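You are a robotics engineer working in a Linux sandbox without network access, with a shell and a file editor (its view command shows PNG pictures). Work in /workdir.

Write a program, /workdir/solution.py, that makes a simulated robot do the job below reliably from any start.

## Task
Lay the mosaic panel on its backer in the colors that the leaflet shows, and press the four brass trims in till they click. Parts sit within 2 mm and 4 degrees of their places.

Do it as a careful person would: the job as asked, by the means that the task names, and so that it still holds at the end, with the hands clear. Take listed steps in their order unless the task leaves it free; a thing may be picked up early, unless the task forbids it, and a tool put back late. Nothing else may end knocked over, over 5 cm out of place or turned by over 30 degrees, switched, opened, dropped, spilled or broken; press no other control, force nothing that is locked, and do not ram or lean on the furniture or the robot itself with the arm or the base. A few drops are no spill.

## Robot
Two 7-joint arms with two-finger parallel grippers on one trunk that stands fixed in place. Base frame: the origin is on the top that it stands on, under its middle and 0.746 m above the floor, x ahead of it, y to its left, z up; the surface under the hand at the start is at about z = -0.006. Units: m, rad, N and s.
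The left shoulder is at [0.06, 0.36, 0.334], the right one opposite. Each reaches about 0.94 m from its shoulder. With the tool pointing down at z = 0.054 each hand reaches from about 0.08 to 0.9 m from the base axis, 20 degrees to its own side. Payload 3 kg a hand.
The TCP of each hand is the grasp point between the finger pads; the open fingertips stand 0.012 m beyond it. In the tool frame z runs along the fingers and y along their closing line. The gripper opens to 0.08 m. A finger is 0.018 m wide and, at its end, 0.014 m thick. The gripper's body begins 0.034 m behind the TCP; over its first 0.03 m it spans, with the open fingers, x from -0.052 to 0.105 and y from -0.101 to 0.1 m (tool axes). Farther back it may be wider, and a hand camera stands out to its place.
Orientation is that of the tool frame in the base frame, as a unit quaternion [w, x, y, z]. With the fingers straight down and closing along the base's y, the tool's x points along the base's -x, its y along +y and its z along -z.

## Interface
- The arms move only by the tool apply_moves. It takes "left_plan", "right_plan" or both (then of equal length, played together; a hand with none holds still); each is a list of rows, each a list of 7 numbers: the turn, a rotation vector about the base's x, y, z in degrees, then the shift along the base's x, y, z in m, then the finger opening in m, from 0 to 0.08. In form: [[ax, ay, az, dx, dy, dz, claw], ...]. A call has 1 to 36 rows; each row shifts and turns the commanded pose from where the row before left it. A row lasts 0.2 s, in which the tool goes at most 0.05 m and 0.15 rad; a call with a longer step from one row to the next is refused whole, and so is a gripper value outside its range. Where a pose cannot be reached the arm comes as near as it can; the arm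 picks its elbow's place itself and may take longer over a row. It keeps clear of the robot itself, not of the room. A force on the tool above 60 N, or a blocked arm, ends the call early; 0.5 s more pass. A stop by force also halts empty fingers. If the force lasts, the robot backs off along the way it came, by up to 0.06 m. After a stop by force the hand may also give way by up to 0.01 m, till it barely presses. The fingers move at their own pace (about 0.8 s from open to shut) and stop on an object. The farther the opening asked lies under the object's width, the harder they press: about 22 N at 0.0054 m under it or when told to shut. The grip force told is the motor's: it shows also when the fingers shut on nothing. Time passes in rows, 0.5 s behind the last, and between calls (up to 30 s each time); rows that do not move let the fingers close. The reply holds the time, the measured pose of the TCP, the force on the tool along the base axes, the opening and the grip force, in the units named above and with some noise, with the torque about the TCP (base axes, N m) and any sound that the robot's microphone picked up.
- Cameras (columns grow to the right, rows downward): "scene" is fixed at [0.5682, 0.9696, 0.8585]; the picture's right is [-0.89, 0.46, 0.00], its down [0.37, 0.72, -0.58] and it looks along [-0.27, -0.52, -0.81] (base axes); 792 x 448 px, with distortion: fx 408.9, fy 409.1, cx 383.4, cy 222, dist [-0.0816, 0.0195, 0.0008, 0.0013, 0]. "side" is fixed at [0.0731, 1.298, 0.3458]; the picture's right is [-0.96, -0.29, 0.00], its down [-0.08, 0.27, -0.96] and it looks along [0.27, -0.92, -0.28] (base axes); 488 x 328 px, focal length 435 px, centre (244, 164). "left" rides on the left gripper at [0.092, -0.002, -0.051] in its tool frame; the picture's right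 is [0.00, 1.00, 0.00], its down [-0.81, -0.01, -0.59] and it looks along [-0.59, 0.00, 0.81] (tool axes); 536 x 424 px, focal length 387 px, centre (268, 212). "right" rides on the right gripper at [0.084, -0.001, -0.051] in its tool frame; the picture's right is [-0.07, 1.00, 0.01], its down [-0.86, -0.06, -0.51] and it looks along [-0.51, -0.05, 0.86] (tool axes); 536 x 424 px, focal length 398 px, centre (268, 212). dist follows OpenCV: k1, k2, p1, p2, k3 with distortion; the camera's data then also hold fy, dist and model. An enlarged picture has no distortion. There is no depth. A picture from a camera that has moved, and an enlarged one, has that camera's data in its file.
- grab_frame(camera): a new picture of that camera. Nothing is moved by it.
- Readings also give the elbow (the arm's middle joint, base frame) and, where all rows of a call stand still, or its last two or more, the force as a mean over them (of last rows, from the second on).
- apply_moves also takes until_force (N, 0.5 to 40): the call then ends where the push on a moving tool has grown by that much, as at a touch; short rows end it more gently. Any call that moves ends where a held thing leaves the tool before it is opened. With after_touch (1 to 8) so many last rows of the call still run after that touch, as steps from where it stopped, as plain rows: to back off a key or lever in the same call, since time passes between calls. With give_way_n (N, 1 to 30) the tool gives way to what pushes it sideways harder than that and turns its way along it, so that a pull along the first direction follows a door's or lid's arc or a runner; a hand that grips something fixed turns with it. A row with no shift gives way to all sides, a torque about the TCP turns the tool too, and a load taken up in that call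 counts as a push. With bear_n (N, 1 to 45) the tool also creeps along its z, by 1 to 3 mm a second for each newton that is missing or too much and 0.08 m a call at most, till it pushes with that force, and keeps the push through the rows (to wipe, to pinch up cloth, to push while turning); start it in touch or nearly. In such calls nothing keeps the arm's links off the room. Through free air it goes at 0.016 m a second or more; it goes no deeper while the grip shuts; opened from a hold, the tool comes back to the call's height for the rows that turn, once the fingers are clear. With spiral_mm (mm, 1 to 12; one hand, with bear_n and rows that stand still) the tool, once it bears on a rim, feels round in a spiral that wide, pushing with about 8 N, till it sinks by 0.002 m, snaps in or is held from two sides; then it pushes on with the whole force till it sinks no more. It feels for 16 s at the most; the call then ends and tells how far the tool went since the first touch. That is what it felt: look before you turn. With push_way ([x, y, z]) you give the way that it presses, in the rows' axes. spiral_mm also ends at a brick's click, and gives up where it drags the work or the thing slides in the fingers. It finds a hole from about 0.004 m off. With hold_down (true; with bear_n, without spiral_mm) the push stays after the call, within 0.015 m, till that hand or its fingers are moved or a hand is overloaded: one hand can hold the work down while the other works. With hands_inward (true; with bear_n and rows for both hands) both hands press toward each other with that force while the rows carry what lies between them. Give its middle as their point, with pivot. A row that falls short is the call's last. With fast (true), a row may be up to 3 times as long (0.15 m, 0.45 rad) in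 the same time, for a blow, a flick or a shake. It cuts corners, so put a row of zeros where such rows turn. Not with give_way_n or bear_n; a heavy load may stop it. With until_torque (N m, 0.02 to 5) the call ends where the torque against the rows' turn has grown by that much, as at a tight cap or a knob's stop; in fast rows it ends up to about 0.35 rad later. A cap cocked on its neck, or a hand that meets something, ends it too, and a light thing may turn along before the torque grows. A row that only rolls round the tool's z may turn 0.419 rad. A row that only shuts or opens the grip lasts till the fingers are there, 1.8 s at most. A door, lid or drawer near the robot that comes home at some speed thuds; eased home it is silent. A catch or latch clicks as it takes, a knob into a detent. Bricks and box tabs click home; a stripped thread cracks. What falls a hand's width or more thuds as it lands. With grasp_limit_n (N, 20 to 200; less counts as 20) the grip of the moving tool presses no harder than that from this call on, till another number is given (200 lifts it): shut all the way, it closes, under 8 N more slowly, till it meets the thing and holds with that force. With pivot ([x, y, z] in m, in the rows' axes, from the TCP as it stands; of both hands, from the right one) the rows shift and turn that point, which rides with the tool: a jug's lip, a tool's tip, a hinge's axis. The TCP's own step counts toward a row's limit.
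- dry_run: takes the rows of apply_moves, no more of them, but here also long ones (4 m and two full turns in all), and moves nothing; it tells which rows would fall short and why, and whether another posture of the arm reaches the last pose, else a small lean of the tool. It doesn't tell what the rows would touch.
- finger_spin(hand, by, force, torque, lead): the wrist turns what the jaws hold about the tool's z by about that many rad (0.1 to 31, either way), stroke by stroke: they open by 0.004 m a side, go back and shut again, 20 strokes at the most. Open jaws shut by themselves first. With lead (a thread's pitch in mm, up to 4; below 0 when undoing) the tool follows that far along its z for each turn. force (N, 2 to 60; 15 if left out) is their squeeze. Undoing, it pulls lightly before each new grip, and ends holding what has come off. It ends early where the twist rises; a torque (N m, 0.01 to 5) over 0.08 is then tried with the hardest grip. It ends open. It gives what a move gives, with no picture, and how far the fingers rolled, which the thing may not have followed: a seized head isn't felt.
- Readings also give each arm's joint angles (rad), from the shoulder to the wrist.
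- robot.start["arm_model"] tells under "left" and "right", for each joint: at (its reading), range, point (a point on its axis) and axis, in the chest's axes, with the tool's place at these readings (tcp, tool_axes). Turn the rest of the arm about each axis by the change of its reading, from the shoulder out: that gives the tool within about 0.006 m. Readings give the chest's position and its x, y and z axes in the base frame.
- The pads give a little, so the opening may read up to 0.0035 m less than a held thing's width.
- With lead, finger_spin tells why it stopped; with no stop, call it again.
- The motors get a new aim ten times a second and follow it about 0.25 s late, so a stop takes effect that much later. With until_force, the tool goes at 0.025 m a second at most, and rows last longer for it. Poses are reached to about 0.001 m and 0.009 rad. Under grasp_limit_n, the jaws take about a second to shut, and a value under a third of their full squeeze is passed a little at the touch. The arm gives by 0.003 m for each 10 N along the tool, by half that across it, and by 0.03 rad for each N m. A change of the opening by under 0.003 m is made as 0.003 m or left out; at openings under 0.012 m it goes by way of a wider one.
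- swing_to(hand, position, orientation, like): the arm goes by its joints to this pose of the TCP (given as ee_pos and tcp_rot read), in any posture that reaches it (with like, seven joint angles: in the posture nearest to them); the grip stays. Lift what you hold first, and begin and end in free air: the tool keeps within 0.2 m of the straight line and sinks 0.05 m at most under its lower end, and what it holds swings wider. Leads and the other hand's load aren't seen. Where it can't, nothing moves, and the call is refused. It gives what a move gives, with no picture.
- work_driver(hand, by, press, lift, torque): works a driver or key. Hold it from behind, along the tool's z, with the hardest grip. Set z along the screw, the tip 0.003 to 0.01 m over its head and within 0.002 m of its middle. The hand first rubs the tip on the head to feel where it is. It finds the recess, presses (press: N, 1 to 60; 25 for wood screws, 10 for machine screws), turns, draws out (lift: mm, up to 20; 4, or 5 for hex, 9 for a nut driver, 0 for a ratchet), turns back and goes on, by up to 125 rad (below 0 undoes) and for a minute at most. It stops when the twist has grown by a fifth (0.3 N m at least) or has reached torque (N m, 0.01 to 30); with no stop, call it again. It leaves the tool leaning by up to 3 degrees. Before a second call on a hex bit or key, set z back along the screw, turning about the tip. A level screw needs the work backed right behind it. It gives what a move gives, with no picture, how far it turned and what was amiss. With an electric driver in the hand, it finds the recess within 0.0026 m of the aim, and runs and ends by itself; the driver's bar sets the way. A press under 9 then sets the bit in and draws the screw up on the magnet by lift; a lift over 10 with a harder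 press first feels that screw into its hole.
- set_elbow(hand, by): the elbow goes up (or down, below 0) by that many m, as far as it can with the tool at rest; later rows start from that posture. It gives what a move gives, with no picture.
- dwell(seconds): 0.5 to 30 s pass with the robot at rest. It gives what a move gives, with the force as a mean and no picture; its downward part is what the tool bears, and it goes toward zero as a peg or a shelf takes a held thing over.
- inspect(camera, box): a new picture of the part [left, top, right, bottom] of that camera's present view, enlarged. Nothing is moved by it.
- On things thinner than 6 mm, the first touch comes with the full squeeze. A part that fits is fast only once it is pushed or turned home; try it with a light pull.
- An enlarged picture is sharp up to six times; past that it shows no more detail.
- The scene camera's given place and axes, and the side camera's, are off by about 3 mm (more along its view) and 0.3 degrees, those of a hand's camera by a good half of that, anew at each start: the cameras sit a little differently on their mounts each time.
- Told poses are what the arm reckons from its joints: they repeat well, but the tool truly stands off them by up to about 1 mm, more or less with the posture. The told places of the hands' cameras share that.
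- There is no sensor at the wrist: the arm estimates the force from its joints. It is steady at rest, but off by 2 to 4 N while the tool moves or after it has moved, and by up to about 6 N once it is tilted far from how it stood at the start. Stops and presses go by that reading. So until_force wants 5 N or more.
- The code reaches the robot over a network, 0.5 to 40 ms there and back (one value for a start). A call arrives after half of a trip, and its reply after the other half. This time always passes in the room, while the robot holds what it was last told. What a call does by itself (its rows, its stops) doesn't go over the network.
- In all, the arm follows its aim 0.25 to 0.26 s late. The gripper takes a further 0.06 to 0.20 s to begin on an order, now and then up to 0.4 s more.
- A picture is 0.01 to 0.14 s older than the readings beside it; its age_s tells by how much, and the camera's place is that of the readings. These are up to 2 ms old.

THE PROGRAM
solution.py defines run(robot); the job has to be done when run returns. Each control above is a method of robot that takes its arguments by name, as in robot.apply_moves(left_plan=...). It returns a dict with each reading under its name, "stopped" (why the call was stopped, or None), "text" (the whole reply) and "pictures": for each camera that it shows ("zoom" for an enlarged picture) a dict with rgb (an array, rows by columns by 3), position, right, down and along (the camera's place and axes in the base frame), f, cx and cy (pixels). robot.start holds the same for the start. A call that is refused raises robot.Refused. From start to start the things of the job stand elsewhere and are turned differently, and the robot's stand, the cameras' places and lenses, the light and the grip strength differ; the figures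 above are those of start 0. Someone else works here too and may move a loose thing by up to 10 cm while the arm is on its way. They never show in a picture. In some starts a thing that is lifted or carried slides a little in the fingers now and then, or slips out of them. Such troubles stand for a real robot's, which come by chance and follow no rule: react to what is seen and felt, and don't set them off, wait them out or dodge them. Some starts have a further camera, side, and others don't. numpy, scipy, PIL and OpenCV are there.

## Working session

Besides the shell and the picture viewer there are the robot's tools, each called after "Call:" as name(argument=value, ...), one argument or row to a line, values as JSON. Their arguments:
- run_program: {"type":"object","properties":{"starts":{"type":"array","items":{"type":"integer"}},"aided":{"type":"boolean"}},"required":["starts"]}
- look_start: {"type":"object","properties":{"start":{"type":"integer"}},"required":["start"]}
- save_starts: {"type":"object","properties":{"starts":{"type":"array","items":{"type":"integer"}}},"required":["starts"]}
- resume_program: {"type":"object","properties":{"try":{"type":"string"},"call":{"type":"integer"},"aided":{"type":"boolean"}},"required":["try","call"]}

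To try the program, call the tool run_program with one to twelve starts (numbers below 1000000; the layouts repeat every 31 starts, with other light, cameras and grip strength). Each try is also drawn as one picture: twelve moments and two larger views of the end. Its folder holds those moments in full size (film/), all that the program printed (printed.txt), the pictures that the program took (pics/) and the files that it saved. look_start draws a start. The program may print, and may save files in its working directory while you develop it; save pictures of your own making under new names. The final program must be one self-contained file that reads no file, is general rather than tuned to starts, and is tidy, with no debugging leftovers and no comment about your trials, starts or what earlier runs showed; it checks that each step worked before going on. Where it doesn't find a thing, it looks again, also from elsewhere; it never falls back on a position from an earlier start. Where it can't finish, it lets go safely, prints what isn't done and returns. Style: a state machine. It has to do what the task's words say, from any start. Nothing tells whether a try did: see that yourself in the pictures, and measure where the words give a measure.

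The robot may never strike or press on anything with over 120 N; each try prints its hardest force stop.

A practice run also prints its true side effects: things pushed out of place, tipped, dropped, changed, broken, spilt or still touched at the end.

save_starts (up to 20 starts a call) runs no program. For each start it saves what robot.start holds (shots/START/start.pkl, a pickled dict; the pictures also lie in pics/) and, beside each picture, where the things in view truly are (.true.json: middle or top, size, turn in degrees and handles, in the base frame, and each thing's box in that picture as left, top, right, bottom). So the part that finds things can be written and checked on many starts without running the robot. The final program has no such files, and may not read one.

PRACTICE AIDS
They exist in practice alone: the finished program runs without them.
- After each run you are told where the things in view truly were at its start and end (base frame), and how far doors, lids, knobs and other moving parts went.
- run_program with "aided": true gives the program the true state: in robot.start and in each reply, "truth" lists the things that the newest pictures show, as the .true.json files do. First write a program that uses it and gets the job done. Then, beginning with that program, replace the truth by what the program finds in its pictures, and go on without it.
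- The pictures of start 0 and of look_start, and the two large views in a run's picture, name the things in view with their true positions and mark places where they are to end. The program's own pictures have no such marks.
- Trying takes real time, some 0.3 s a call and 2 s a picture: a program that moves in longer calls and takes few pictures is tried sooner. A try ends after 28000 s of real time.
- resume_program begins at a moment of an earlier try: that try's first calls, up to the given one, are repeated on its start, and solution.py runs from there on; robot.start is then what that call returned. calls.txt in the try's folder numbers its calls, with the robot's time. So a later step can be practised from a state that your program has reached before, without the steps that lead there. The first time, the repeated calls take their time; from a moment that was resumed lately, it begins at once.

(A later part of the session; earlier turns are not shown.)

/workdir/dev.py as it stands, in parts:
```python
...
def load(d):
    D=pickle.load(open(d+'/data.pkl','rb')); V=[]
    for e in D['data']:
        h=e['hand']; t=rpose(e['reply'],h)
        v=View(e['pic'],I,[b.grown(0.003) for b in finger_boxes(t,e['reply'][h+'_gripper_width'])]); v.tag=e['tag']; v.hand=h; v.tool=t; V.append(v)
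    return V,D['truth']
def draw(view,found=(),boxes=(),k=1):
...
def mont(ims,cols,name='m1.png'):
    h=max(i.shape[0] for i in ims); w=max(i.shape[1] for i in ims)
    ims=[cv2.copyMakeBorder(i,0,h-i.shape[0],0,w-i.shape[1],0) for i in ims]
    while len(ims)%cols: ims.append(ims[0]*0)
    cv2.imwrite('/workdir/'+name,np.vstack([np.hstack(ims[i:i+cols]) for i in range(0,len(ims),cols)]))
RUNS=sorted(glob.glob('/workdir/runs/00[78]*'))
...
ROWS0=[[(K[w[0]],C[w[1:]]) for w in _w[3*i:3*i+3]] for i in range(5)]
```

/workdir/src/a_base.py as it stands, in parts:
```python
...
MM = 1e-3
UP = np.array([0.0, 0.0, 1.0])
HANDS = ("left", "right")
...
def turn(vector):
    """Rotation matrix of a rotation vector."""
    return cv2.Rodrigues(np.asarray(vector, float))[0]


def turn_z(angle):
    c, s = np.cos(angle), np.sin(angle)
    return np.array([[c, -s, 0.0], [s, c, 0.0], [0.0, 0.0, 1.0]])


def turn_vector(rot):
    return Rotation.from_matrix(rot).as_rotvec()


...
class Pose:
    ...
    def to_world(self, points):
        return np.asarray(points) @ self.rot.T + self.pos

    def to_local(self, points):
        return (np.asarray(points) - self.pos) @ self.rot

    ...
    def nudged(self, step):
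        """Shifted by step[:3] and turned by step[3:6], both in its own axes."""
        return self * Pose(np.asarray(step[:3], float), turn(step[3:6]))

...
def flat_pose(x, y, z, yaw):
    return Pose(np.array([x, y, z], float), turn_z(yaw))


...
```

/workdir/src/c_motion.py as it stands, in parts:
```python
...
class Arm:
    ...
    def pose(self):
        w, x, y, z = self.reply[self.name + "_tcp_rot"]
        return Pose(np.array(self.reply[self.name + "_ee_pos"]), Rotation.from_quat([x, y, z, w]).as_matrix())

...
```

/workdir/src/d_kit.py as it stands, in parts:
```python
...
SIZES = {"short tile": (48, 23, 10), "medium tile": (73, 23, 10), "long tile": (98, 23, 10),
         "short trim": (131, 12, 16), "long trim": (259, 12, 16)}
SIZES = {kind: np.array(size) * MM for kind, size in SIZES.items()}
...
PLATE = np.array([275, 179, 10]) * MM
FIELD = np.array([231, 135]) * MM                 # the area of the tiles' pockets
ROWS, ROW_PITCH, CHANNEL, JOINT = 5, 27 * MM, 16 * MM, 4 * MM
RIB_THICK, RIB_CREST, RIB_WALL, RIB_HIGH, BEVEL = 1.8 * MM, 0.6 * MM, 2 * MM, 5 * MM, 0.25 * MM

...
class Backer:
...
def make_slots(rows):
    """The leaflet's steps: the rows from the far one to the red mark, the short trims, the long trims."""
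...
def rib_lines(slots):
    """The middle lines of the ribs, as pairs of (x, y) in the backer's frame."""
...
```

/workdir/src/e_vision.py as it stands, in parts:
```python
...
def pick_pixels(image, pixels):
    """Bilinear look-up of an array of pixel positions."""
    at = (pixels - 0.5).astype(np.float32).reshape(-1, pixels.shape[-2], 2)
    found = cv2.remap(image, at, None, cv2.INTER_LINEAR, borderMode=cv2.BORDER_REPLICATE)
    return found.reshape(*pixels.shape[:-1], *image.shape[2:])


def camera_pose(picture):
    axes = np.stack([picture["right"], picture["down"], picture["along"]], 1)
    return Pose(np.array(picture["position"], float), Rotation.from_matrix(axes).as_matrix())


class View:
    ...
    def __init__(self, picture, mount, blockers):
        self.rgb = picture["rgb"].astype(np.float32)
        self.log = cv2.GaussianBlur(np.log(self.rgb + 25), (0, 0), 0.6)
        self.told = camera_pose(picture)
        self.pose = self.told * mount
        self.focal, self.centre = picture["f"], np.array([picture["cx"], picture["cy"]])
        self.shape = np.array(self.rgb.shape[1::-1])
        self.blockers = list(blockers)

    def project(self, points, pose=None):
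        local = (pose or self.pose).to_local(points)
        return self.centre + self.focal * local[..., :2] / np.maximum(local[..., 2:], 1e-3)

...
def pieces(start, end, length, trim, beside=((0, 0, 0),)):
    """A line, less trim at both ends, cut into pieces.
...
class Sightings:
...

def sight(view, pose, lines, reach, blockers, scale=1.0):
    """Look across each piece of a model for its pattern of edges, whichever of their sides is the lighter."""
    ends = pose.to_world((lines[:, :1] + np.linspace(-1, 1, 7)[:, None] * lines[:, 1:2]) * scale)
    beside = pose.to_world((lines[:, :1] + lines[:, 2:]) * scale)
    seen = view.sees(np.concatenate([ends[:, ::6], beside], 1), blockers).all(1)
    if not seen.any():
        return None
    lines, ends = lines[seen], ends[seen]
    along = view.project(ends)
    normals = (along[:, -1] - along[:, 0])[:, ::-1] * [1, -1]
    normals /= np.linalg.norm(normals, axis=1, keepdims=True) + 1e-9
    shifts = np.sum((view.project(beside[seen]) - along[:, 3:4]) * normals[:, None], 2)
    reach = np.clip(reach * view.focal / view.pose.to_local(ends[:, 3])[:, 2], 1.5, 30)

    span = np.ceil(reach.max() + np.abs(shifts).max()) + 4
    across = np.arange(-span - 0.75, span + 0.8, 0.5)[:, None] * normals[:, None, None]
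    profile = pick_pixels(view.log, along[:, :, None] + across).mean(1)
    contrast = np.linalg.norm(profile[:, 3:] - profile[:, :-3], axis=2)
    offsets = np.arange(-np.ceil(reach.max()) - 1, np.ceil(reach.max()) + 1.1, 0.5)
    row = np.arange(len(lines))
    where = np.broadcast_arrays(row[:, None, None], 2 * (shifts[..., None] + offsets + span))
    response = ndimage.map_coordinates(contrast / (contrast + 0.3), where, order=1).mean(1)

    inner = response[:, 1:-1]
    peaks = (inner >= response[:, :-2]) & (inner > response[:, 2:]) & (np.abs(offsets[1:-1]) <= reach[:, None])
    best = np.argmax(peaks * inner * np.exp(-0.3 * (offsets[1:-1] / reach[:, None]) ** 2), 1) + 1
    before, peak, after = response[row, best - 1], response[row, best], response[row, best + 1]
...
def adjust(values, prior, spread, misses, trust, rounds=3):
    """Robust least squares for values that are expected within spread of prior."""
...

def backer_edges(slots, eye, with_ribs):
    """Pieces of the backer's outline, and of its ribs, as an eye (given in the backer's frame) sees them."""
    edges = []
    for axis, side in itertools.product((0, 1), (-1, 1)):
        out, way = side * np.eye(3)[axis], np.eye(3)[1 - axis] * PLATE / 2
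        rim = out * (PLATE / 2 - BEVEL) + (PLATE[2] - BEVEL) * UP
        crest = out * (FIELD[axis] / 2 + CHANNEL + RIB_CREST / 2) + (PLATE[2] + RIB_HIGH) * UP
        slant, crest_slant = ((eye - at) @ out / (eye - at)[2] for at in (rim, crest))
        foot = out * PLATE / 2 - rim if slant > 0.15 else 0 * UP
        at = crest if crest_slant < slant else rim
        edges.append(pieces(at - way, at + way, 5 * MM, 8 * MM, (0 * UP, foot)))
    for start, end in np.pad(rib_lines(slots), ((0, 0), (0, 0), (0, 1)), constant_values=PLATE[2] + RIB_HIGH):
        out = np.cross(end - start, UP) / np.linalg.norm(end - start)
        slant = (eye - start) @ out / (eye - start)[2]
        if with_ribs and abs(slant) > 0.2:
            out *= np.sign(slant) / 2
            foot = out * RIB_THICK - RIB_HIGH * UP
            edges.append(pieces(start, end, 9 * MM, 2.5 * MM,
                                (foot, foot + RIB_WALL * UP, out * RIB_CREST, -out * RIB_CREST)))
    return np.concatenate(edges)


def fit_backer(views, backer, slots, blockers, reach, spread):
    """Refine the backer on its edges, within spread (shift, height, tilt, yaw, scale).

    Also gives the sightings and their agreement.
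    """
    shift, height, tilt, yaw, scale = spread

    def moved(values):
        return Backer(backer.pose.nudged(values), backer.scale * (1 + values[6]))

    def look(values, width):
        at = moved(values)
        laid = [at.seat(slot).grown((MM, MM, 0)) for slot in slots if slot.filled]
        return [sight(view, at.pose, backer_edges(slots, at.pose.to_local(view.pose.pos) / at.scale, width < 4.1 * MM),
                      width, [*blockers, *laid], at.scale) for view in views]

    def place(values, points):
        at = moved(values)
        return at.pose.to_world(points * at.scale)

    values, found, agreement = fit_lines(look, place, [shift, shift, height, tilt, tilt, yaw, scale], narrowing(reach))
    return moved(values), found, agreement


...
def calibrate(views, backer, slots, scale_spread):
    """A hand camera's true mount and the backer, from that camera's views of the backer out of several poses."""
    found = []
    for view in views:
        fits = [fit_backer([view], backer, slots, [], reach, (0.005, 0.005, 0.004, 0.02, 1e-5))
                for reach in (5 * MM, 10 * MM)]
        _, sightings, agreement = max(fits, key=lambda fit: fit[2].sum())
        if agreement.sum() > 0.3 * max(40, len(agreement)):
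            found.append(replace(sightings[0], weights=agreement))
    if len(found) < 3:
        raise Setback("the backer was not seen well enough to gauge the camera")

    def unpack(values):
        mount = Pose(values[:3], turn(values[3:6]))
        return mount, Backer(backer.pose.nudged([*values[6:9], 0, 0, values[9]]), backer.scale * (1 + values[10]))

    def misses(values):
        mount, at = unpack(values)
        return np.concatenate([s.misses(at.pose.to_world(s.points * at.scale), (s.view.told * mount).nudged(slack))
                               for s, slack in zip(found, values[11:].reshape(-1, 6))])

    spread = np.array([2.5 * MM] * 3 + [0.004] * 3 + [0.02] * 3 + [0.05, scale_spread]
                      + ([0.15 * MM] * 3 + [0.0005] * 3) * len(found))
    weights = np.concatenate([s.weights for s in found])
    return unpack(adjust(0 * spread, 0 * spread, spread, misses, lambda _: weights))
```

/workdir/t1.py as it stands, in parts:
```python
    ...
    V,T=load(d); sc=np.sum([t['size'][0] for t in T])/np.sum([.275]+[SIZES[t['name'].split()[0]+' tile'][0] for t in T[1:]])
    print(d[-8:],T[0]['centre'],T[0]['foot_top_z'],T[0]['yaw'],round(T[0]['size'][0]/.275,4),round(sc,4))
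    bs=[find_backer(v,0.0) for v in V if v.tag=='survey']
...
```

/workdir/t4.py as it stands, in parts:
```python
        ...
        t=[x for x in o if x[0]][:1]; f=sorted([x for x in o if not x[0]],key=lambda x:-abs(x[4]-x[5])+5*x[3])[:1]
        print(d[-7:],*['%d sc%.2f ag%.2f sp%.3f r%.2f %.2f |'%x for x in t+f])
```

View /workdir/m1.png

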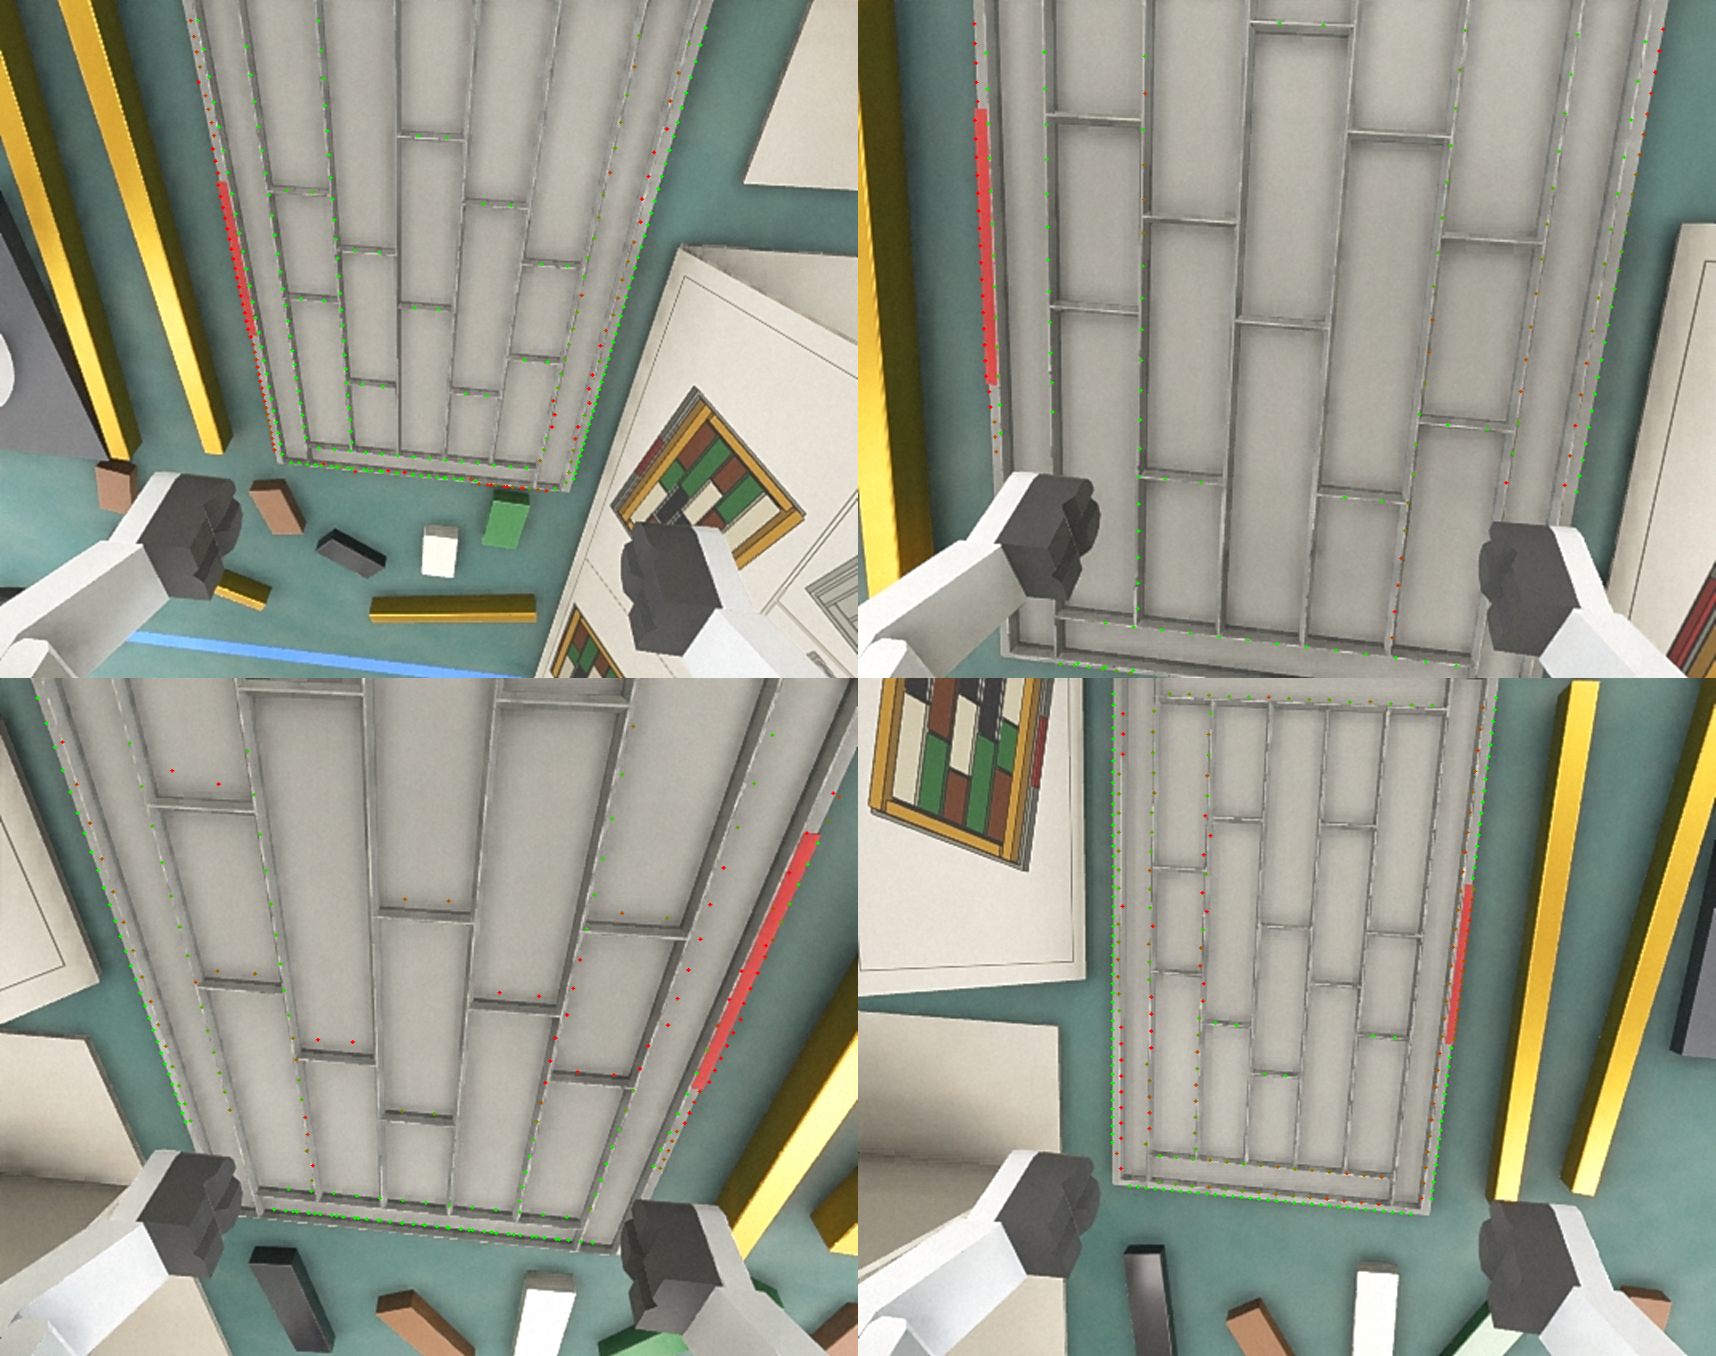

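```bash
cd /workdir && python - <<'E'
s=open('src/e_vision.py').read()
s=s.replace('''        self.told = camera_pose(picture)
''','''        self.tint = cv2.GaussianBlur(2 * np.log((self.rgb[..., 1] + 6) / (self.rgb[..., 0] + 6)), (0, 0), 0.6)
        self.told = camera_pose(picture)
''')
s=s.replace('''def sight(view, pose, lines, reach, blockers, scale=1.0):
    """Look across each piece of a model for its pattern of edges, whichever of their sides is the lighter."""
''','''def sight(view, pose, lines, reach, blockers, scale=1.0, against_mat=False):
    """Look across each piece of a model for its pattern of edges, whichever of their sides is the lighter.

    With against_mat, only an edge counts that is greener on the right of its line.
    """
''')
s=s.replace('''    profile = pick_pixels(view.log, along[:, :, None] + across).mean(1)
    contrast = np.linalg.norm(profile[:, 3:] - profile[:, :-3], axis=2)
''','''    profile = pick_pixels(view.tint if against_mat else view.log, along[:, :, None] + across).mean(1)
    steps = profile[:, :-3] - profile[:, 3:]
    contrast = np.maximum(steps, 0) if against_mat else np.linalg.norm(steps, axis=2)
''')
a=s.index('def backer_edges'); b=s.index('def fit_backer')
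s=s[:a]+'''def backer_outline(eye):
    """Pieces of the backer's outline as an eye (given in the backer's frame) sees it, less the red mark."""
    edges = []
    for axis, side in itertools.product((0, 1), (-1, 1)):
        out = side * np.eye(3)[axis]
        way, half = np.cross(UP, out) * PLATE / 2, PLATE[axis] / 2
        profile = ((half - BEVEL, 0), (half, BEVEL), (half, PLATE[2] - BEVEL), (half - BEVEL, PLATE[2]),
                   (FIELD[axis] / 2 + CHANNEL + RIB_CREST / 2, PLATE[2] + RIB_HIGH))
        far, high = max(profile, key=lambda corner: (corner[0] - eye @ out) / (eye[2] - corner[1]))
        edges.append(pieces(far * out + high * UP - way, far * out + high * UP + way, 5 * MM, 8 * MM))
    edges = np.concatenate(edges)
    return edges[(np.abs(edges[:, 0, 0]) > MARK / 2 + 5 * MM) | (edges[:, 0, 1] > 0)]


def rib_edges(slots, eye):
    """Pieces of the ribs that an eye (given in the backer's frame) sees from one side."""
    edges = []
    for start, end in np.pad(rib_lines(slots), ((0, 0), (0, 0), (0, 1)), constant_values=PLATE[2] + RIB_HIGH):
        out = np.cross(end - start, UP) / np.linalg.norm(end - start)
        slant = (eye - start) @ out / (eye - start)[2]
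        if abs(slant) > 0.2:
            out *= np.sign(slant) / 2
            foot = out * RIB_THICK - RIB_HIGH * UP
            edges.append(pieces(start, end, 7 * MM, 2.5 * MM,
                                (foot, foot + RIB_WALL * UP, out * RIB_CREST, -out * RIB_CREST)))
    return np.concatenate(edges)


'''+s[b:]
a=s.index('        return [sight(view, at.pose, backer_edges'); b=s.index('    def place(values, points):\n        at = moved')
s=s[:a]+'''        for view in views:
            eye = at.pose.to_local(view.pose.pos) / at.scale
            if MODE&1: yield sight(view, at.pose, backer_outline(eye), width, [*blockers, *laid], at.scale, against_mat=True)
            if width < 1.7 * MM and MODE&2:
                yield sight(view, at.pose, rib_edges(slots, eye), width, [*blockers, *laid], at.scale)

'''+s[b:]
open('src/e_vision.py','w').write(s)
s=open('src/d_kit.py').read()
s=s.replace("RIB_THICK, RIB_CREST, RIB_WALL, RIB_HIGH, BEVEL = 1.8 * MM, 0.6 * MM, 2 * MM, 5 * MM, 0.25 * MM","RIB_THICK, RIB_CREST, RIB_WALL, RIB_HIGH = 1.8 * MM, 0.6 * MM, 2 * MM, 5 * MM\nBEVEL, MARK = 0.8 * MM, 84 * MM")
open('src/d_kit.py','w').write(s)
E
cat > t5.py <<'E'
import dev
from dev import *
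S=make_slots(ROWS0); ims=[]
for d in RUNS:
    V,T=load(d); sc=np.sum([t['size'][0] for t in T])/np.sum([.275]+[SIZES[t['name'].split()[0]+' tile'][0] for t in T[1:]])
    b=Backer(flat_pose(*T[0]['centre'][:2],T[0]['foot_top_z'][0],np.radians(T[0]['yaw'])),sc); print(d[-8:],sc)
    for v in V:
        if v.tag=='calib':
            dev.MODE=1; b1,f,ag=fit_backer([v],b,S,[],8*MM,(0.005,0.005,0.004,0.02,1e-5))
            dev.MODE=2; b2,f2,ag2=fit_backer([v],b1,S,[],1.6*MM,(0.005,0.005,0.0001,0.02,1e-5))
            print('  ',v.hand[0],'%.2f %.2f'%(ag.mean(),ag2.mean()),((b1.pose.pos-b.pose.pos)*1000).round(1),(turn_vector(b1.pose.rot@b.pose.rot.T)*1000).round(),' ribs-outline (tool yaw frame)',((b2.pose.pos-b1.pose.pos)@turn_z(v.tool.yaw)*1000).round(2))
            if 'start2' in d: ims.append(draw(v,[replace(f[0],weights=ag),replace(f2[0],weights=ag2)],k=1.6))
mont(ims[:4],2)
E
python t5.py
```

```text
7_start7 1.0635036496350365
   l 0.76 0.76 [-3.3  6.   3.5] [ 2.  1. -2.]  ribs-outline (tool yaw frame) [-2.02 -0.84 -1.89]
   l 0.74 0.76 [-2.8 -0.1  3.5] [ 4.  0. -2.]  ribs-outline (tool yaw frame) [-1.44 -0.11 -1.98]
   l 0.78 0.57 [-2.5 -2.4  3.4] [ 0. -2. -2.]  ribs-outline (tool yaw frame) [1.41 0.54 0.96]
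   l 0.75 0.63 [ 2.  -3.8  2.9] [-1. -0. -3.]  ribs-outline (tool yaw frame) [-1.03 -0.96 -0.36]
   l 0.76 0.69 [ 2.2 -1.7  4.7] [-1. -1. -2.]  ribs-outline (tool yaw frame) [-0.75 -0.2   1.51]
   r 0.81 0.58 [0.3 2.  1.5] [-2. -1.  1.]  ribs-outline (tool yaw frame) [-0.01 -1.22 -0.77]
   r 0.80 0.63 [0.4 0.  0.6] [ 0. -0.  0.]  ribs-outline (tool yaw frame) [-0.95 -0.22 -2.01]
   r 0.83 0.58 [-0.3  0.8  1.4] [-0. -4.  2.]  ribs-outline (tool yaw frame) [ 0.63 -1.6  -0.25]
   r 0.75 0.71 [-1.3 -1.3  0.9] [-0.  1. -0.]  ribs-outline (tool yaw frame) [-1.76  0.66 -0.91]
   r 0.81 0.66 [-1.5 -0.6  1.6] [ 2. -1.  1.]  ribs-outline (tool yaw frame) [-0.42 -0.07  1.96]
8_start0 0.9226277372262773
   l 0.83 0.81 [-0.5  4.   4.3] [-3. -1. -3.]  ribs-outline (tool yaw frame) [ 0.38  0.79 -0.11]
   l 0.84 0.82 [-1.7  0.4  4.4] [-2.  0. -4.]  ribs-outline (tool yaw frame) [-0.86  0.14 -1.62]
   l 0.86 0.66 [-3.1 -0.4  3.8] [ 0. -4. -3.]  ribs-outline (tool yaw frame) [-0.25 -0.94 -0.28]
   l 0.88 0.69 [ 0.2 -4.5  3.4] [ 1.  4. -4.]  ribs-outline (tool yaw frame) [-1.72  0.53 -1.35]
   l 0.86 0.85 [ 0.3 -1.9  5.7] [ 2.  2. -5.]  ribs-outline (tool yaw frame) [ 1.26 -0.98 -0.04]
   r 0.75 0.57 [ 2.7 -0.7 -2.7] [-3.  1.  8.]  ribs-outline (tool yaw frame) [-0.88  0.43 -1.55]
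   r 0.81 0.58 [-5.5  2.8  2.4] [-1. -6. 19.]  ribs-outline (tool yaw frame) [-0.26 -1.15 -0.91]
_start10 0.9773722627737226
   l 0.79 0.62 [-3.8  4.3  5.9] [-1. -0.  4.]  ribs-outline (tool yaw frame) [0.71 0.63 0.37]
   l 0.67 0.44 [-0.2  0.   0.9] [-1.  0.  5.]  ribs-outline (tool yaw frame) [0.59 0.2  0.01]
   l 0.83 0.54 [-4.9 -4.6  5.7] [-3. -4.  5.]  ribs-outline (tool yaw frame) [-0.39 -1.6   0.31]
   l 0.87 0.68 [ 3.5 -7.3  5.6] [ 1. -3.  4.]  ribs-outline (tool yaw frame) [-1.87  0.25 -1.43]
   l 0.84 0.66 [ 3.7 -4.5  7.8] [ 2. -2.  5.]  ribs-outline (tool yaw frame) [-0.17 -0.67  0.25]
   r 0.76 0.76 [-0.7 -1.4  0.2] [1. 0. 3.]  ribs-outline (tool yaw frame) [-1.44 -0.26 -2.43]
   r 0.78 0.81 [-0.2  0.  -0.9] [ 1. -0.  4.]  ribs-outline (tool yaw frame) [-1.17 -0.13 -1.63]
   r 0.82 0.56 [ 1.7 -0.5  0.1] [-1. -3.  2.]  ribs-outline (tool yaw frame) [-0.04 -1.03 -0.61]
   r 0.85 0.75 [-0.9 -0.1  0.1] [ 0. -2.  2.]  ribs-outline (tool yaw frame) [-2.1   0.37 -1.32]
   r 0.82 0.82 [-0.4  0.3 -0.6] [ 1. -1.  3.]  ribs-outline (tool yaw frame) [-0.77  0.23 -3.34]
8_start2 0.9992700729927008
   l 0.87 0.78 [-0.6  0.8  0.3] [-2. -3.  3.]  ribs-outline (tool yaw frame) [-0.92 -0.49 -1.88]
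   l 0.88 0.82 [-0.7  0.5 -0. ] [-2. -0.  2.]  ribs-outline (tool yaw frame) [-0.22 -0.03 -1.63]
   l 0.90 0.66 [ 1.8 -1.1  0.3] [ 4. -2.  2.]  ribs-outline (tool yaw frame) [-1.64  0.59 -0.71]
   l 0.89 0.74 [1.9 0.1 0.5] [ 4. -2.  3.]  ribs-outline (tool yaw frame) [ 1.07  0.9  -0.83]
   r 0.90 0.85 [ 0.8 -0.   1.3] [ 2. -0.  2.]  ribs-outline (tool yaw frame) [-1.8  -0.11 -1.35]
8_start4 0.95985401459854
   l 0.88 0.74 [-0.8  3.5  2.8] [-0.  4. -4.]  ribs-outline (tool yaw frame) [-1.37 -0.26 -1.66]
   l 0.87 0.68 [-0.7  0.   3.1] [ 0. -0. -3.]  ribs-outline (tool yaw frame) [ 0.03 -0.21 -1.45]
   l 0.89 0.72 [-1.8 -0.1  3.4] [-2. -3. -4.]  ribs-outline (tool yaw frame) [-0.51 -0.18 -1.92]
   l 0.88 0.73 [ 0.1 -2.2  3.1] [ 1. -3. -6.]  ribs-outline (tool yaw frame) [-1.66  0.23 -1.42]
   l 0.88 0.86 [0.2 0.  3.9] [ 4. -1. -3.]  ribs-outline (tool yaw frame) [-0.07  0.19 -2.4 ]
   r 0.85 0.59 [2.1 2.8 2.2] [-1.  2. -6.]  ribs-outline (tool yaw frame) [0.83 0.55 0.08]
   r 0.84 0.62 [ 2.5 -0.1  2. ] [ 2. -0. -6.]  ribs-outline (tool yaw frame) [-0.77 -0.24 -1.35]
   r 0.85 0.46 [-0.4  3.2  2.6] [ 0. -5. -7.]  ribs-outline (tool yaw frame) [-0.46 -1.55 -0.3 ]
   r 0.85 0.50 [-2.8 -1.1  2.1] [ 3. -1. -7.]  ribs-outline (tool yaw frame) [-1.39  0.28 -1.04]
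   r 0.85 0.66 [-2.8 -0.1  3.7] [ 3. -1. -6.]  ribs-outline (tool yaw frame) [-0.43  0.02  1.8 ]
8_start9 0.9824817518248175
   l 0.89 0.91 [-1.9  2.5  1.8] [-1. -0.  5.]  ribs-outline (tool yaw frame) [-1.64 -0.27 -2.33]
   l 0.85 0.84 [-2.  -0.1  1.6] [-0.  0.  5.]  ribs-outline (tool yaw frame) [-1.88 -0.28 -1.42]
   l 0.89 0.73 [-1.4 -1.4  1.7] [ 1. -2.  5.]  ribs-outline (tool yaw frame) [-0.24 -0.69 -1.18]
   l 0.82 0.88 [ 1.8 -2.4  1.4] [0. 3. 5.]  ribs-outline (tool yaw frame) [-1.91 -0.02 -1.26]
   l 0.86 0.90 [ 1.7 -0.7  2.3] [0. 0. 5.]  ribs-outline (tool yaw frame) [-0.18  0.17 -2.91]
   r 0.91 0.89 [-0.6 -1.2  3.1] [-0.  2.  6.]  ribs-outline (tool yaw frame) [-1.24 -0.27 -2.05]
   r 0.89 0.86 [-0.6 -0.   1.4] [-0.  0.  6.]  ribs-outline (tool yaw frame) [ 0.13 -0.13 -1.25]
   r 0.92 0.74 [ 2.  -0.3  2.6] [ 0. -2.  6.]  ribs-outline (tool yaw frame) [-0.05 -0.93 -0.6 ]
   r 0.87 0.85 [0.1 0.7 2.8] [ 0. -0.  4.]  ribs-outline (tool yaw frame) [-1.68  0.07 -1.24]
   r 0.90 0.89 [-0.1  2.5  1.9] [2. 0. 6.]  ribs-outline (tool yaw frame) [-0.08  0.21 -2.41]
```

```bash
cd /workdir && cat > t6.py <<'E'
import dev
from dev import *
S=make_slots(ROWS0); ims=[]
for d in RUNS:
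    V,T=load(d); sc=np.sum([t['size'][0] for t in T])/np.sum([.275]+[SIZES[t['name'].split()[0]+' tile'][0] for t in T[1:]])
    b=Backer(flat_pose(*T[0]['centre'][:2],T[0]['foot_top_z'][0],np.radians(T[0]['yaw'])),sc)
    v=[v for v in V if v.tag=='calib'][1]
    dev.MODE=1; b1,f,ag=fit_backer([v],b,S,[],8*MM,(0.005,0.005,0.004,0.02,1e-5))
    im=draw(v,[replace(f[0],weights=ag)],k=8)
    for p in ((0.06,-0.0895,0.01),(0.06,0.0895,0.01),(0.1375,0.0,0.01)):
        c=(v.project(b1.pose.to_world(np.array(p)*sc))*8).astype(int); c=np.clip(c,130,np.array(im.shape[1::-1])-130)
        ims.append(im[c[1]-130:c[1]+130,c[0]-130:c[0]+130])
mont(ims,6)
E
python t6.py
```

```text
(no output)
```

View /workdir/m1.png

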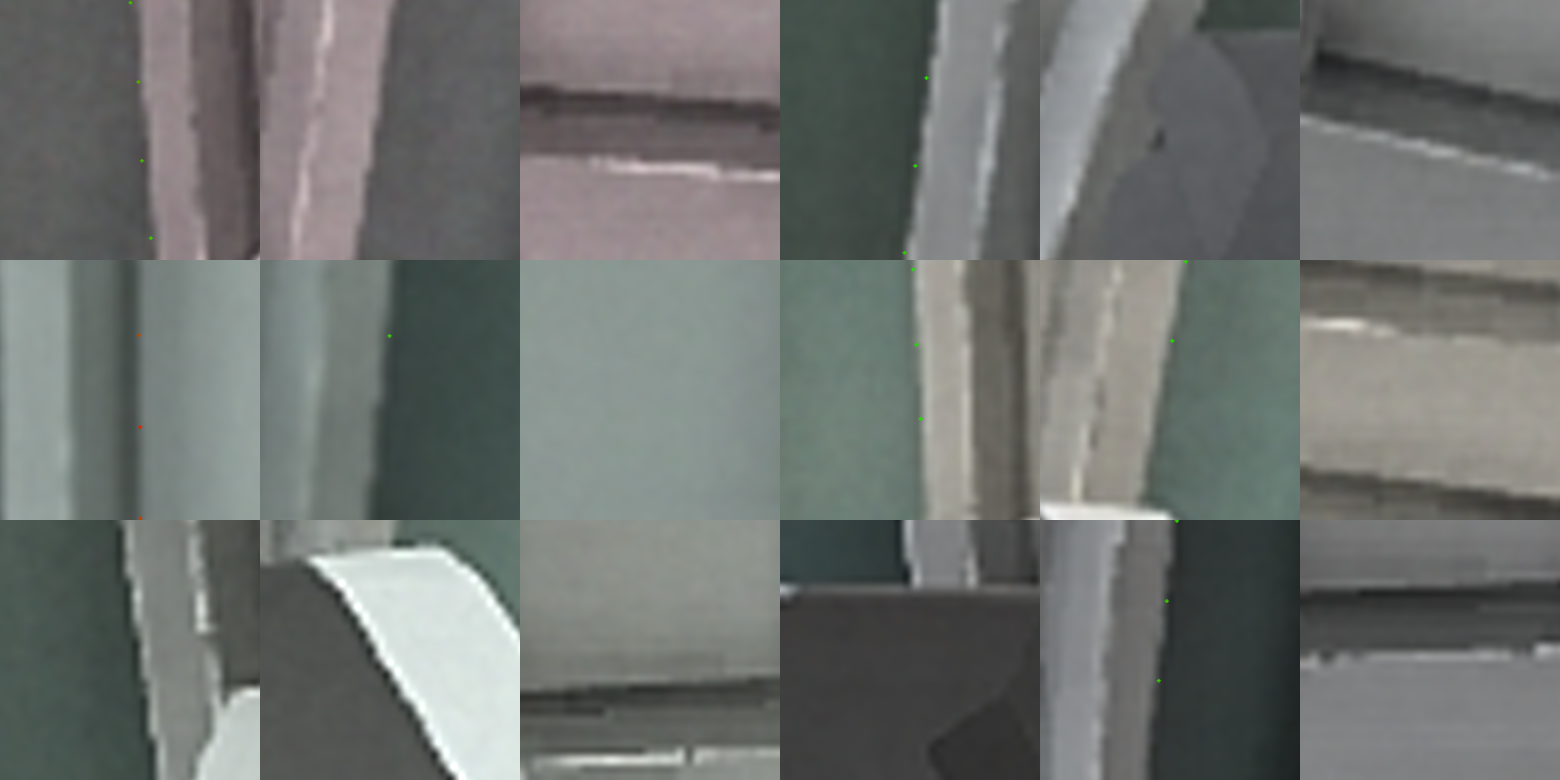

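```bash
cd /workdir && cat > t7.py <<'E'
import dev
from dev import *
S=make_slots(ROWS0)
def bundle(found,backer,scale_spread):
    def unpack(values):
        return Pose(values[:3], turn(values[3:6])), Backer(backer.pose.nudged([*values[6:9], 0, 0, values[9]]), backer.scale * (1 + values[10]))
    def misses(values):
        mount, at = unpack(values)
        return np.concatenate([s.misses(at.pose.to_world(s.points * at.scale), (s.view.told * mount).nudged(slack)) for s, slack in zip(found, values[11:].reshape(-1, 6))])
    spread = np.array([2.5 * MM] * 3 + [0.004] * 3 + [0.02] * 3 + [0.05, scale_spread] + ([0.15 * MM] * 3 + [0.0005] * 3) * len(found))
    weights = np.concatenate([s.weights for s in found])
    v=adjust(0 * spread, 0 * spread, spread, misses, lambda _: weights)
    return (*unpack(v), v[11:].reshape(-1,6))
dev.BEVEL=0.0
prof={}
for d in RUNS:
    V,T=load(d); sc=np.sum([t['size'][0] for t in T])/np.sum([.275]+[SIZES[t['name'].split()[0]+' tile'][0] for t in T[1:]])
    b=Backer(flat_pose(*T[0]['centre'][:2],T[0]['foot_top_z'][0],np.radians(T[0]['yaw'])),sc)
    for h in HANDS:
        F=[]; B=[]
        for v in V:
            if v.tag=='calib' and v.hand==h:
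                dev.MODE=1; b1,f,ag=fit_backer([v],b,S,[],10*MM,(0.005,0.005,0.004,0.02,1e-5)); F.append(replace(f[0],weights=ag)); B.append(b1)
        if len(F)<3: continue
        m,b2,sl=bundle(F,b,0.03)
        print(d[-8:],h[0],'scale err %.2f%%'%(100*(b2.scale/sc-1)),((b2.pose.pos-b.pose.pos)*1000).round(1),(m.pos*1000).round(1),(turn_vector(m.rot)*1000).round(1),(np.abs(sl).max(0)*1000).round(2))
        for f,b1 in zip(F,B):
            v=f.view; eye=b1.pose.to_local(v.pose.pos)/sc
            s=sight(v,b1.pose,rib_edges(S,eye),1.5*MM,[],sc)
            P=b1.pose.to_world(s.points*sc); m0=s.misses(P)
            for p,w,mm,gx,gy in zip(s.points,s.weights,m0,s.misses(P+b1.pose.rot[:,0]*MM)-m0,s.misses(P+b1.pose.rot[:,1]*MM)-m0):
                ax=int(abs(gy)>abs(gx))
                if w>0.6: prof.setdefault((ax,round(p[ax]*1000,1),int(np.sign(eye[ax]-p[ax]))),[]).append(-mm/(gx,gy)[ax])
for k in sorted(prof): print(k,len(prof[k]),np.percentile(prof[k],[25,50,75]).round(2))
E
python t7.py
```

```text
7_start7 l scale err 0.77% [-0.3  0.8  1.5] [2.2 1.7 0.3] [-2.2  2.2 -1.4] [0.17 0.28 0.27 1.45 0.43 0.26]
7_start7 r scale err 0.65% [-0.4  0.1  1.7] [-0.5  1.6 -2.6] [ 2.2 -1.1  0.7] [0.12 0.15 0.23 0.93 0.28 0.61]
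8_start0 l scale err 0.65% [-0.2 -0.1  1.7] [1.4 2.5 1.5] [ 3.1 -3.2 -0.5] [0.16 0.17 0.4  0.52 0.35 0.25]
_start10 l scale err 0.48% [ 0.  -1.   2.4] [3.5 3.5 3.7] [1.9 0.7 2.3] [0.06 0.03 0.19 0.2  0.2  0.21]
_start10 r scale err 0.12% [-0.5 -0.5  1.2] [-0.3 -0.4 -3.1] [ 0.4  1.8 -0.9] [0.12 0.11 0.14 0.51 0.25 0.18]
8_start2 l scale err 0.21% [0.6 0.2 0.5] [ 1.1  1.2 -1.5] [ 2.9  0.5 -0.3] [0.06 0.09 0.14 0.27 0.4  0.1 ]
8_start4 l scale err 0.43% [-0.2  0.8  0.6] [0.1 0.4 1.4] [1.  1.1 2.8] [0.14 0.21 0.13 0.73 0.5  0.14]
8_start4 r scale err 0.67% [-0.1  0.9  2.8] [-2.8  1.7 -2. ] [ 1.8  1.2 -0.4] [0.2  0.23 0.33 0.81 0.5  0.41]
8_start9 l scale err 0.38% [-0.1  0.2  0.2] [2.  0.7 0.3] [ 0.1 -0.9 -1.2] [0.09 0.05 0.1  0.2  0.19 0.12]
8_start9 r scale err 0.14% [-0.2 -0.1  0.6] [ 0.3 -2.6 -0.5] [ 0.3 -0.3  0.9] [0.07 0.07 0.25 0.1  0.26 0.24]
(0, np.float64(-131.5), 1) 489 [-0.38  0.65  1.18]
(0, np.float64(-115.5), 1) 517 [0.04 0.57 1.13]
(0, np.float64(-63.5), -1) 27 [-0.36 -0.19 -0.08]
(0, np.float64(-63.5), 1) 88 [-0.22  0.48  1.01]
(0, np.float64(-38.5), -1) 60 [-0.55 -0.24  0.48]
(0, np.float64(-38.5), 1) 142 [-0.53 -0.08  0.73]
(0, np.float64(-13.5), -1) 60 [-0.53 -0.25  0.32]
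(0, np.float64(-13.5), 1) 60 [-0.48 -0.3   0.  ]
(0, np.float64(13.5), -1) 78 [-0.7  -0.32  0.09]
(0, np.float64(13.5), 1) 60 [-0.53 -0.38 -0.11]
(0, np.float64(38.5), -1) 61 [-0.93 -0.27  0.14]
(0, np.float64(38.5), 1) 27 [-0.67 -0.49 -0.29]
(0, np.float64(63.5), -1) 166 [-0.93 -0.59  0.  ]
(0, np.float64(115.5), -1) 466 [-1.23 -0.87 -0.52]
(0, np.float64(131.5), -1) 348 [-1.01 -0.75  0.51]
(1, np.float64(-83.5), -1) 215 [-0.2  -0.06  0.27]
(1, np.float64(-83.5), 1) 974 [0.3  0.58 0.87]
(1, np.float64(-67.5), -1) 241 [-0.23 -0.06  0.37]
(1, np.float64(-67.5), 1) 915 [0.51 0.73 0.94]
(1, np.float64(-40.5), -1) 256 [-0.53 -0.08  0.2 ]
(1, np.float64(-40.5), 1) 614 [0.55 0.69 0.85]
(1, np.float64(-13.5), -1) 252 [-0.92 -0.27  0.16]
(1, np.float64(-13.5), 1) 72 [-0.32  0.63  0.7 ]
(1, np.float64(13.5), -1) 277 [-0.9  -0.37 -0.09]
(1, np.float64(40.5), -1) 974 [-0.5  -0.22 -0.02]
(1, np.float64(67.5), -1) 1035 [-0.58 -0.33 -0.07]
(1, np.float64(83.5), -1) 1213 [-0.47 -0.23  0.4 ]
```

```bash
cd /workdir && cat > t8.py <<'E'
from dev import *
import json
R={}
for i in range(21):
    T={}
    for f in glob.glob(f'shots/{i}/pics/*.true.json'):
        J=json.load(open(f)); J=J if isinstance(J,list) else J.get('things',J)
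        for t in J: T[t['name'].split()[0]+' '+t['name'].split()[-1]]=t['size']
    lo,hi=0,9
    for k,ref in (('ribbed backer',PLATE[:2]),*[(k,SIZES[k][:1]) for k in TILES]):
        if k in T:
            for a,r in zip(T[k],ref): lo=max(lo,(a-.0005)/r); hi=min(hi,(a+.0005)/r)
    print(i,round(lo,4),round(hi,4),end=' | ')
    for k in T:
        for j in range(3): R.setdefault((k,j),[]).append(((T[k][j]-.0005)/hi,(T[k][j]+.0005)/lo))
print()
for k in sorted(R): a=np.array(R[k]); print(k,len(a),round(a[:,0].max()*1000,2),round(a[:,1].min()*1000,2))
E
python t8.py; ls runs/006_start0 runs/006_start0/pics | head -60; cat runs/006_start0/printed.txt | cut -c1-200 | head -40
```

```text
0 0.9235 0.9246 | 1 0.986 0.9873 | 2 0.9949 0.9972 | 3 1.0564 1.0587 | 4 0.9618 0.9637 | 5 0.9439 0.9469 | 6 0.9291 0.9302 | 7 1.0616 1.0636 | 8 1.0312 1.0342 | 9 0.9836 0.9847 | 10 0.9764 0.9795 | 11 1.0055 1.0068 | 12 1.0205 1.0236 | 13 1.0028 1.0051 | 14 1.0616 1.0636 | 15 0.9693 0.9727 | 16 1.0028 1.0051 | 17 1.0127 1.014 | 18 1.06 1.0616 | 19 1.0309 1.0312 | 20 1.0091 1.0104 | 
('long tile', 0) 21 97.88 98.11
('long tile', 1) 21 22.96 23.04
('long tile', 2) 21 9.92 10.06
('medium tile', 0) 21 72.86 73.09
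('medium tile', 1) 21 22.96 23.04
('medium tile', 2) 21 9.92 10.06
('ribbed backer', 0) 21 274.91 275.35
('ribbed backer', 1) 21 178.91 179.21
('ribbed backer', 2) 21 15.95 16.01
('short tile', 0) 21 47.86 48.02
('short tile', 1) 21 22.96 23.04
('short tile', 2) 21 9.92 10.06
runs/006_start0:
calls.txt
film
film.png
pics
printed.txt
solution.py

runs/006_start0/pics:
000_left.json
000_left.png
000_right.json
000_right.png
000_scene.json
000_scene.png
000_side.json
000_side.png
006_scene.json
006_scene.png
014_left.json
014_left.png
015_scene.json
015_scene.png
025_left.json
025_left.png
026_scene.json
026_scene.png
swing dt 1.2 [ 0.063  0.003 -0.058 -0.004 -0.01   0.002  0.01 ] [ 0.0005  0.0001 -0.    ]
swing dt 4.5 [ 0.08  -0.001 -0.072  0.    -0.016  0.001  0.014] [ 0.0005  0.0004 -0.0001]
[('ribbed backer', [0.254, 0.165, 0.015])]
swing dt 1.2 [-0.009 -0.003  0.01   0.003  0.    -0.003 -0.002] [-0.0001 -0.0004  0.0003]
STOP stopped in row 7 (left hand): the force on the tool changed by as much as was asked; the commanded pose now lies on the row's line, as far along as the tool got
time_s: 13.4 | left_ee_pos: [0.2834, 0.7739, 0.0156] | left_tcp_rot: [0.0, 0.234, 0.972, 0.0] | left_ft_force: [-1.1, 0.5, 3.2] | left_torque: [-0.04, -0.09, 0.2] | left_gripper_width: 0.033 | left_gr
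time_s: 14.7 | left_ee_pos: [0.2834, 0.7739, 0.0156] | left_tcp_rot: [0.0, 0.234, 0.972, 0.0] | left_ft_force: [-1.9, -1.2, 7.8] | left_mean force: [-1.94, -1.21, 7.83] | left_torque: [-0.08, -0.06, 0
time_s: 17.1 | left_ee_pos: [0.2844, 0.7947, 0.0155] | left_tcp_rot: [0.001, 0.183, 0.983, 0.0] | left_ft_force: [-0.4, -1.8, 7.3] | left_mean force: [-0.62, -1.69, 7.2] | left_torque: [0.04, -0.2, -0
DRAG medium white tile 8 [0.001 0.02  0.   ] 6.0
swing dt 2.7 [-0.005 -0.     0.009  0.001  0.002  0.    -0.001] [-0.0001 -0.0004 -0.0001]
STOP stopped in row 6 (left hand): the force on the tool changed by as much as was asked; the commanded pose now lies on the row's line, as far along as the tool got
time_s: 26.8 | left_ee_pos: [0.393, 0.3086, 0.0178] | left_tcp_rot: [-0.001, 0.122, 0.993, 0.001] | left_ft_force: [-0.6, -1.6, 1.8] | left_torque: [0.09, -0.09, 0.1] | left_gripper_width: 0.0598 | le
time_s: 28.1 | left_ee_pos: [0.3931, 0.3086, 0.0177] | left_tcp_rot: [0.0, 0.123, 0.992, 0.0] | left_ft_force: [-5.3, 0.6, 19.8] | left_mean force: [-5.32, 0.47, 19.8] | left_torque: [-0.05, -0.01, 0.
time_s: 30.4 | left_ee_pos: [0.3948, 0.2898, 0.0175] | left_tcp_rot: [0.002, 0.076, 0.997, 0.0] | left_ft_force: [-0.7, 4.2, 19.9] | left_mean force: [-0.68, 4.13, 19.7] | left_torque: [0.18, 0.33, -0
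DRAG ribbed backer 20 [-0.003 -0.016  0.   ] 3.0
```

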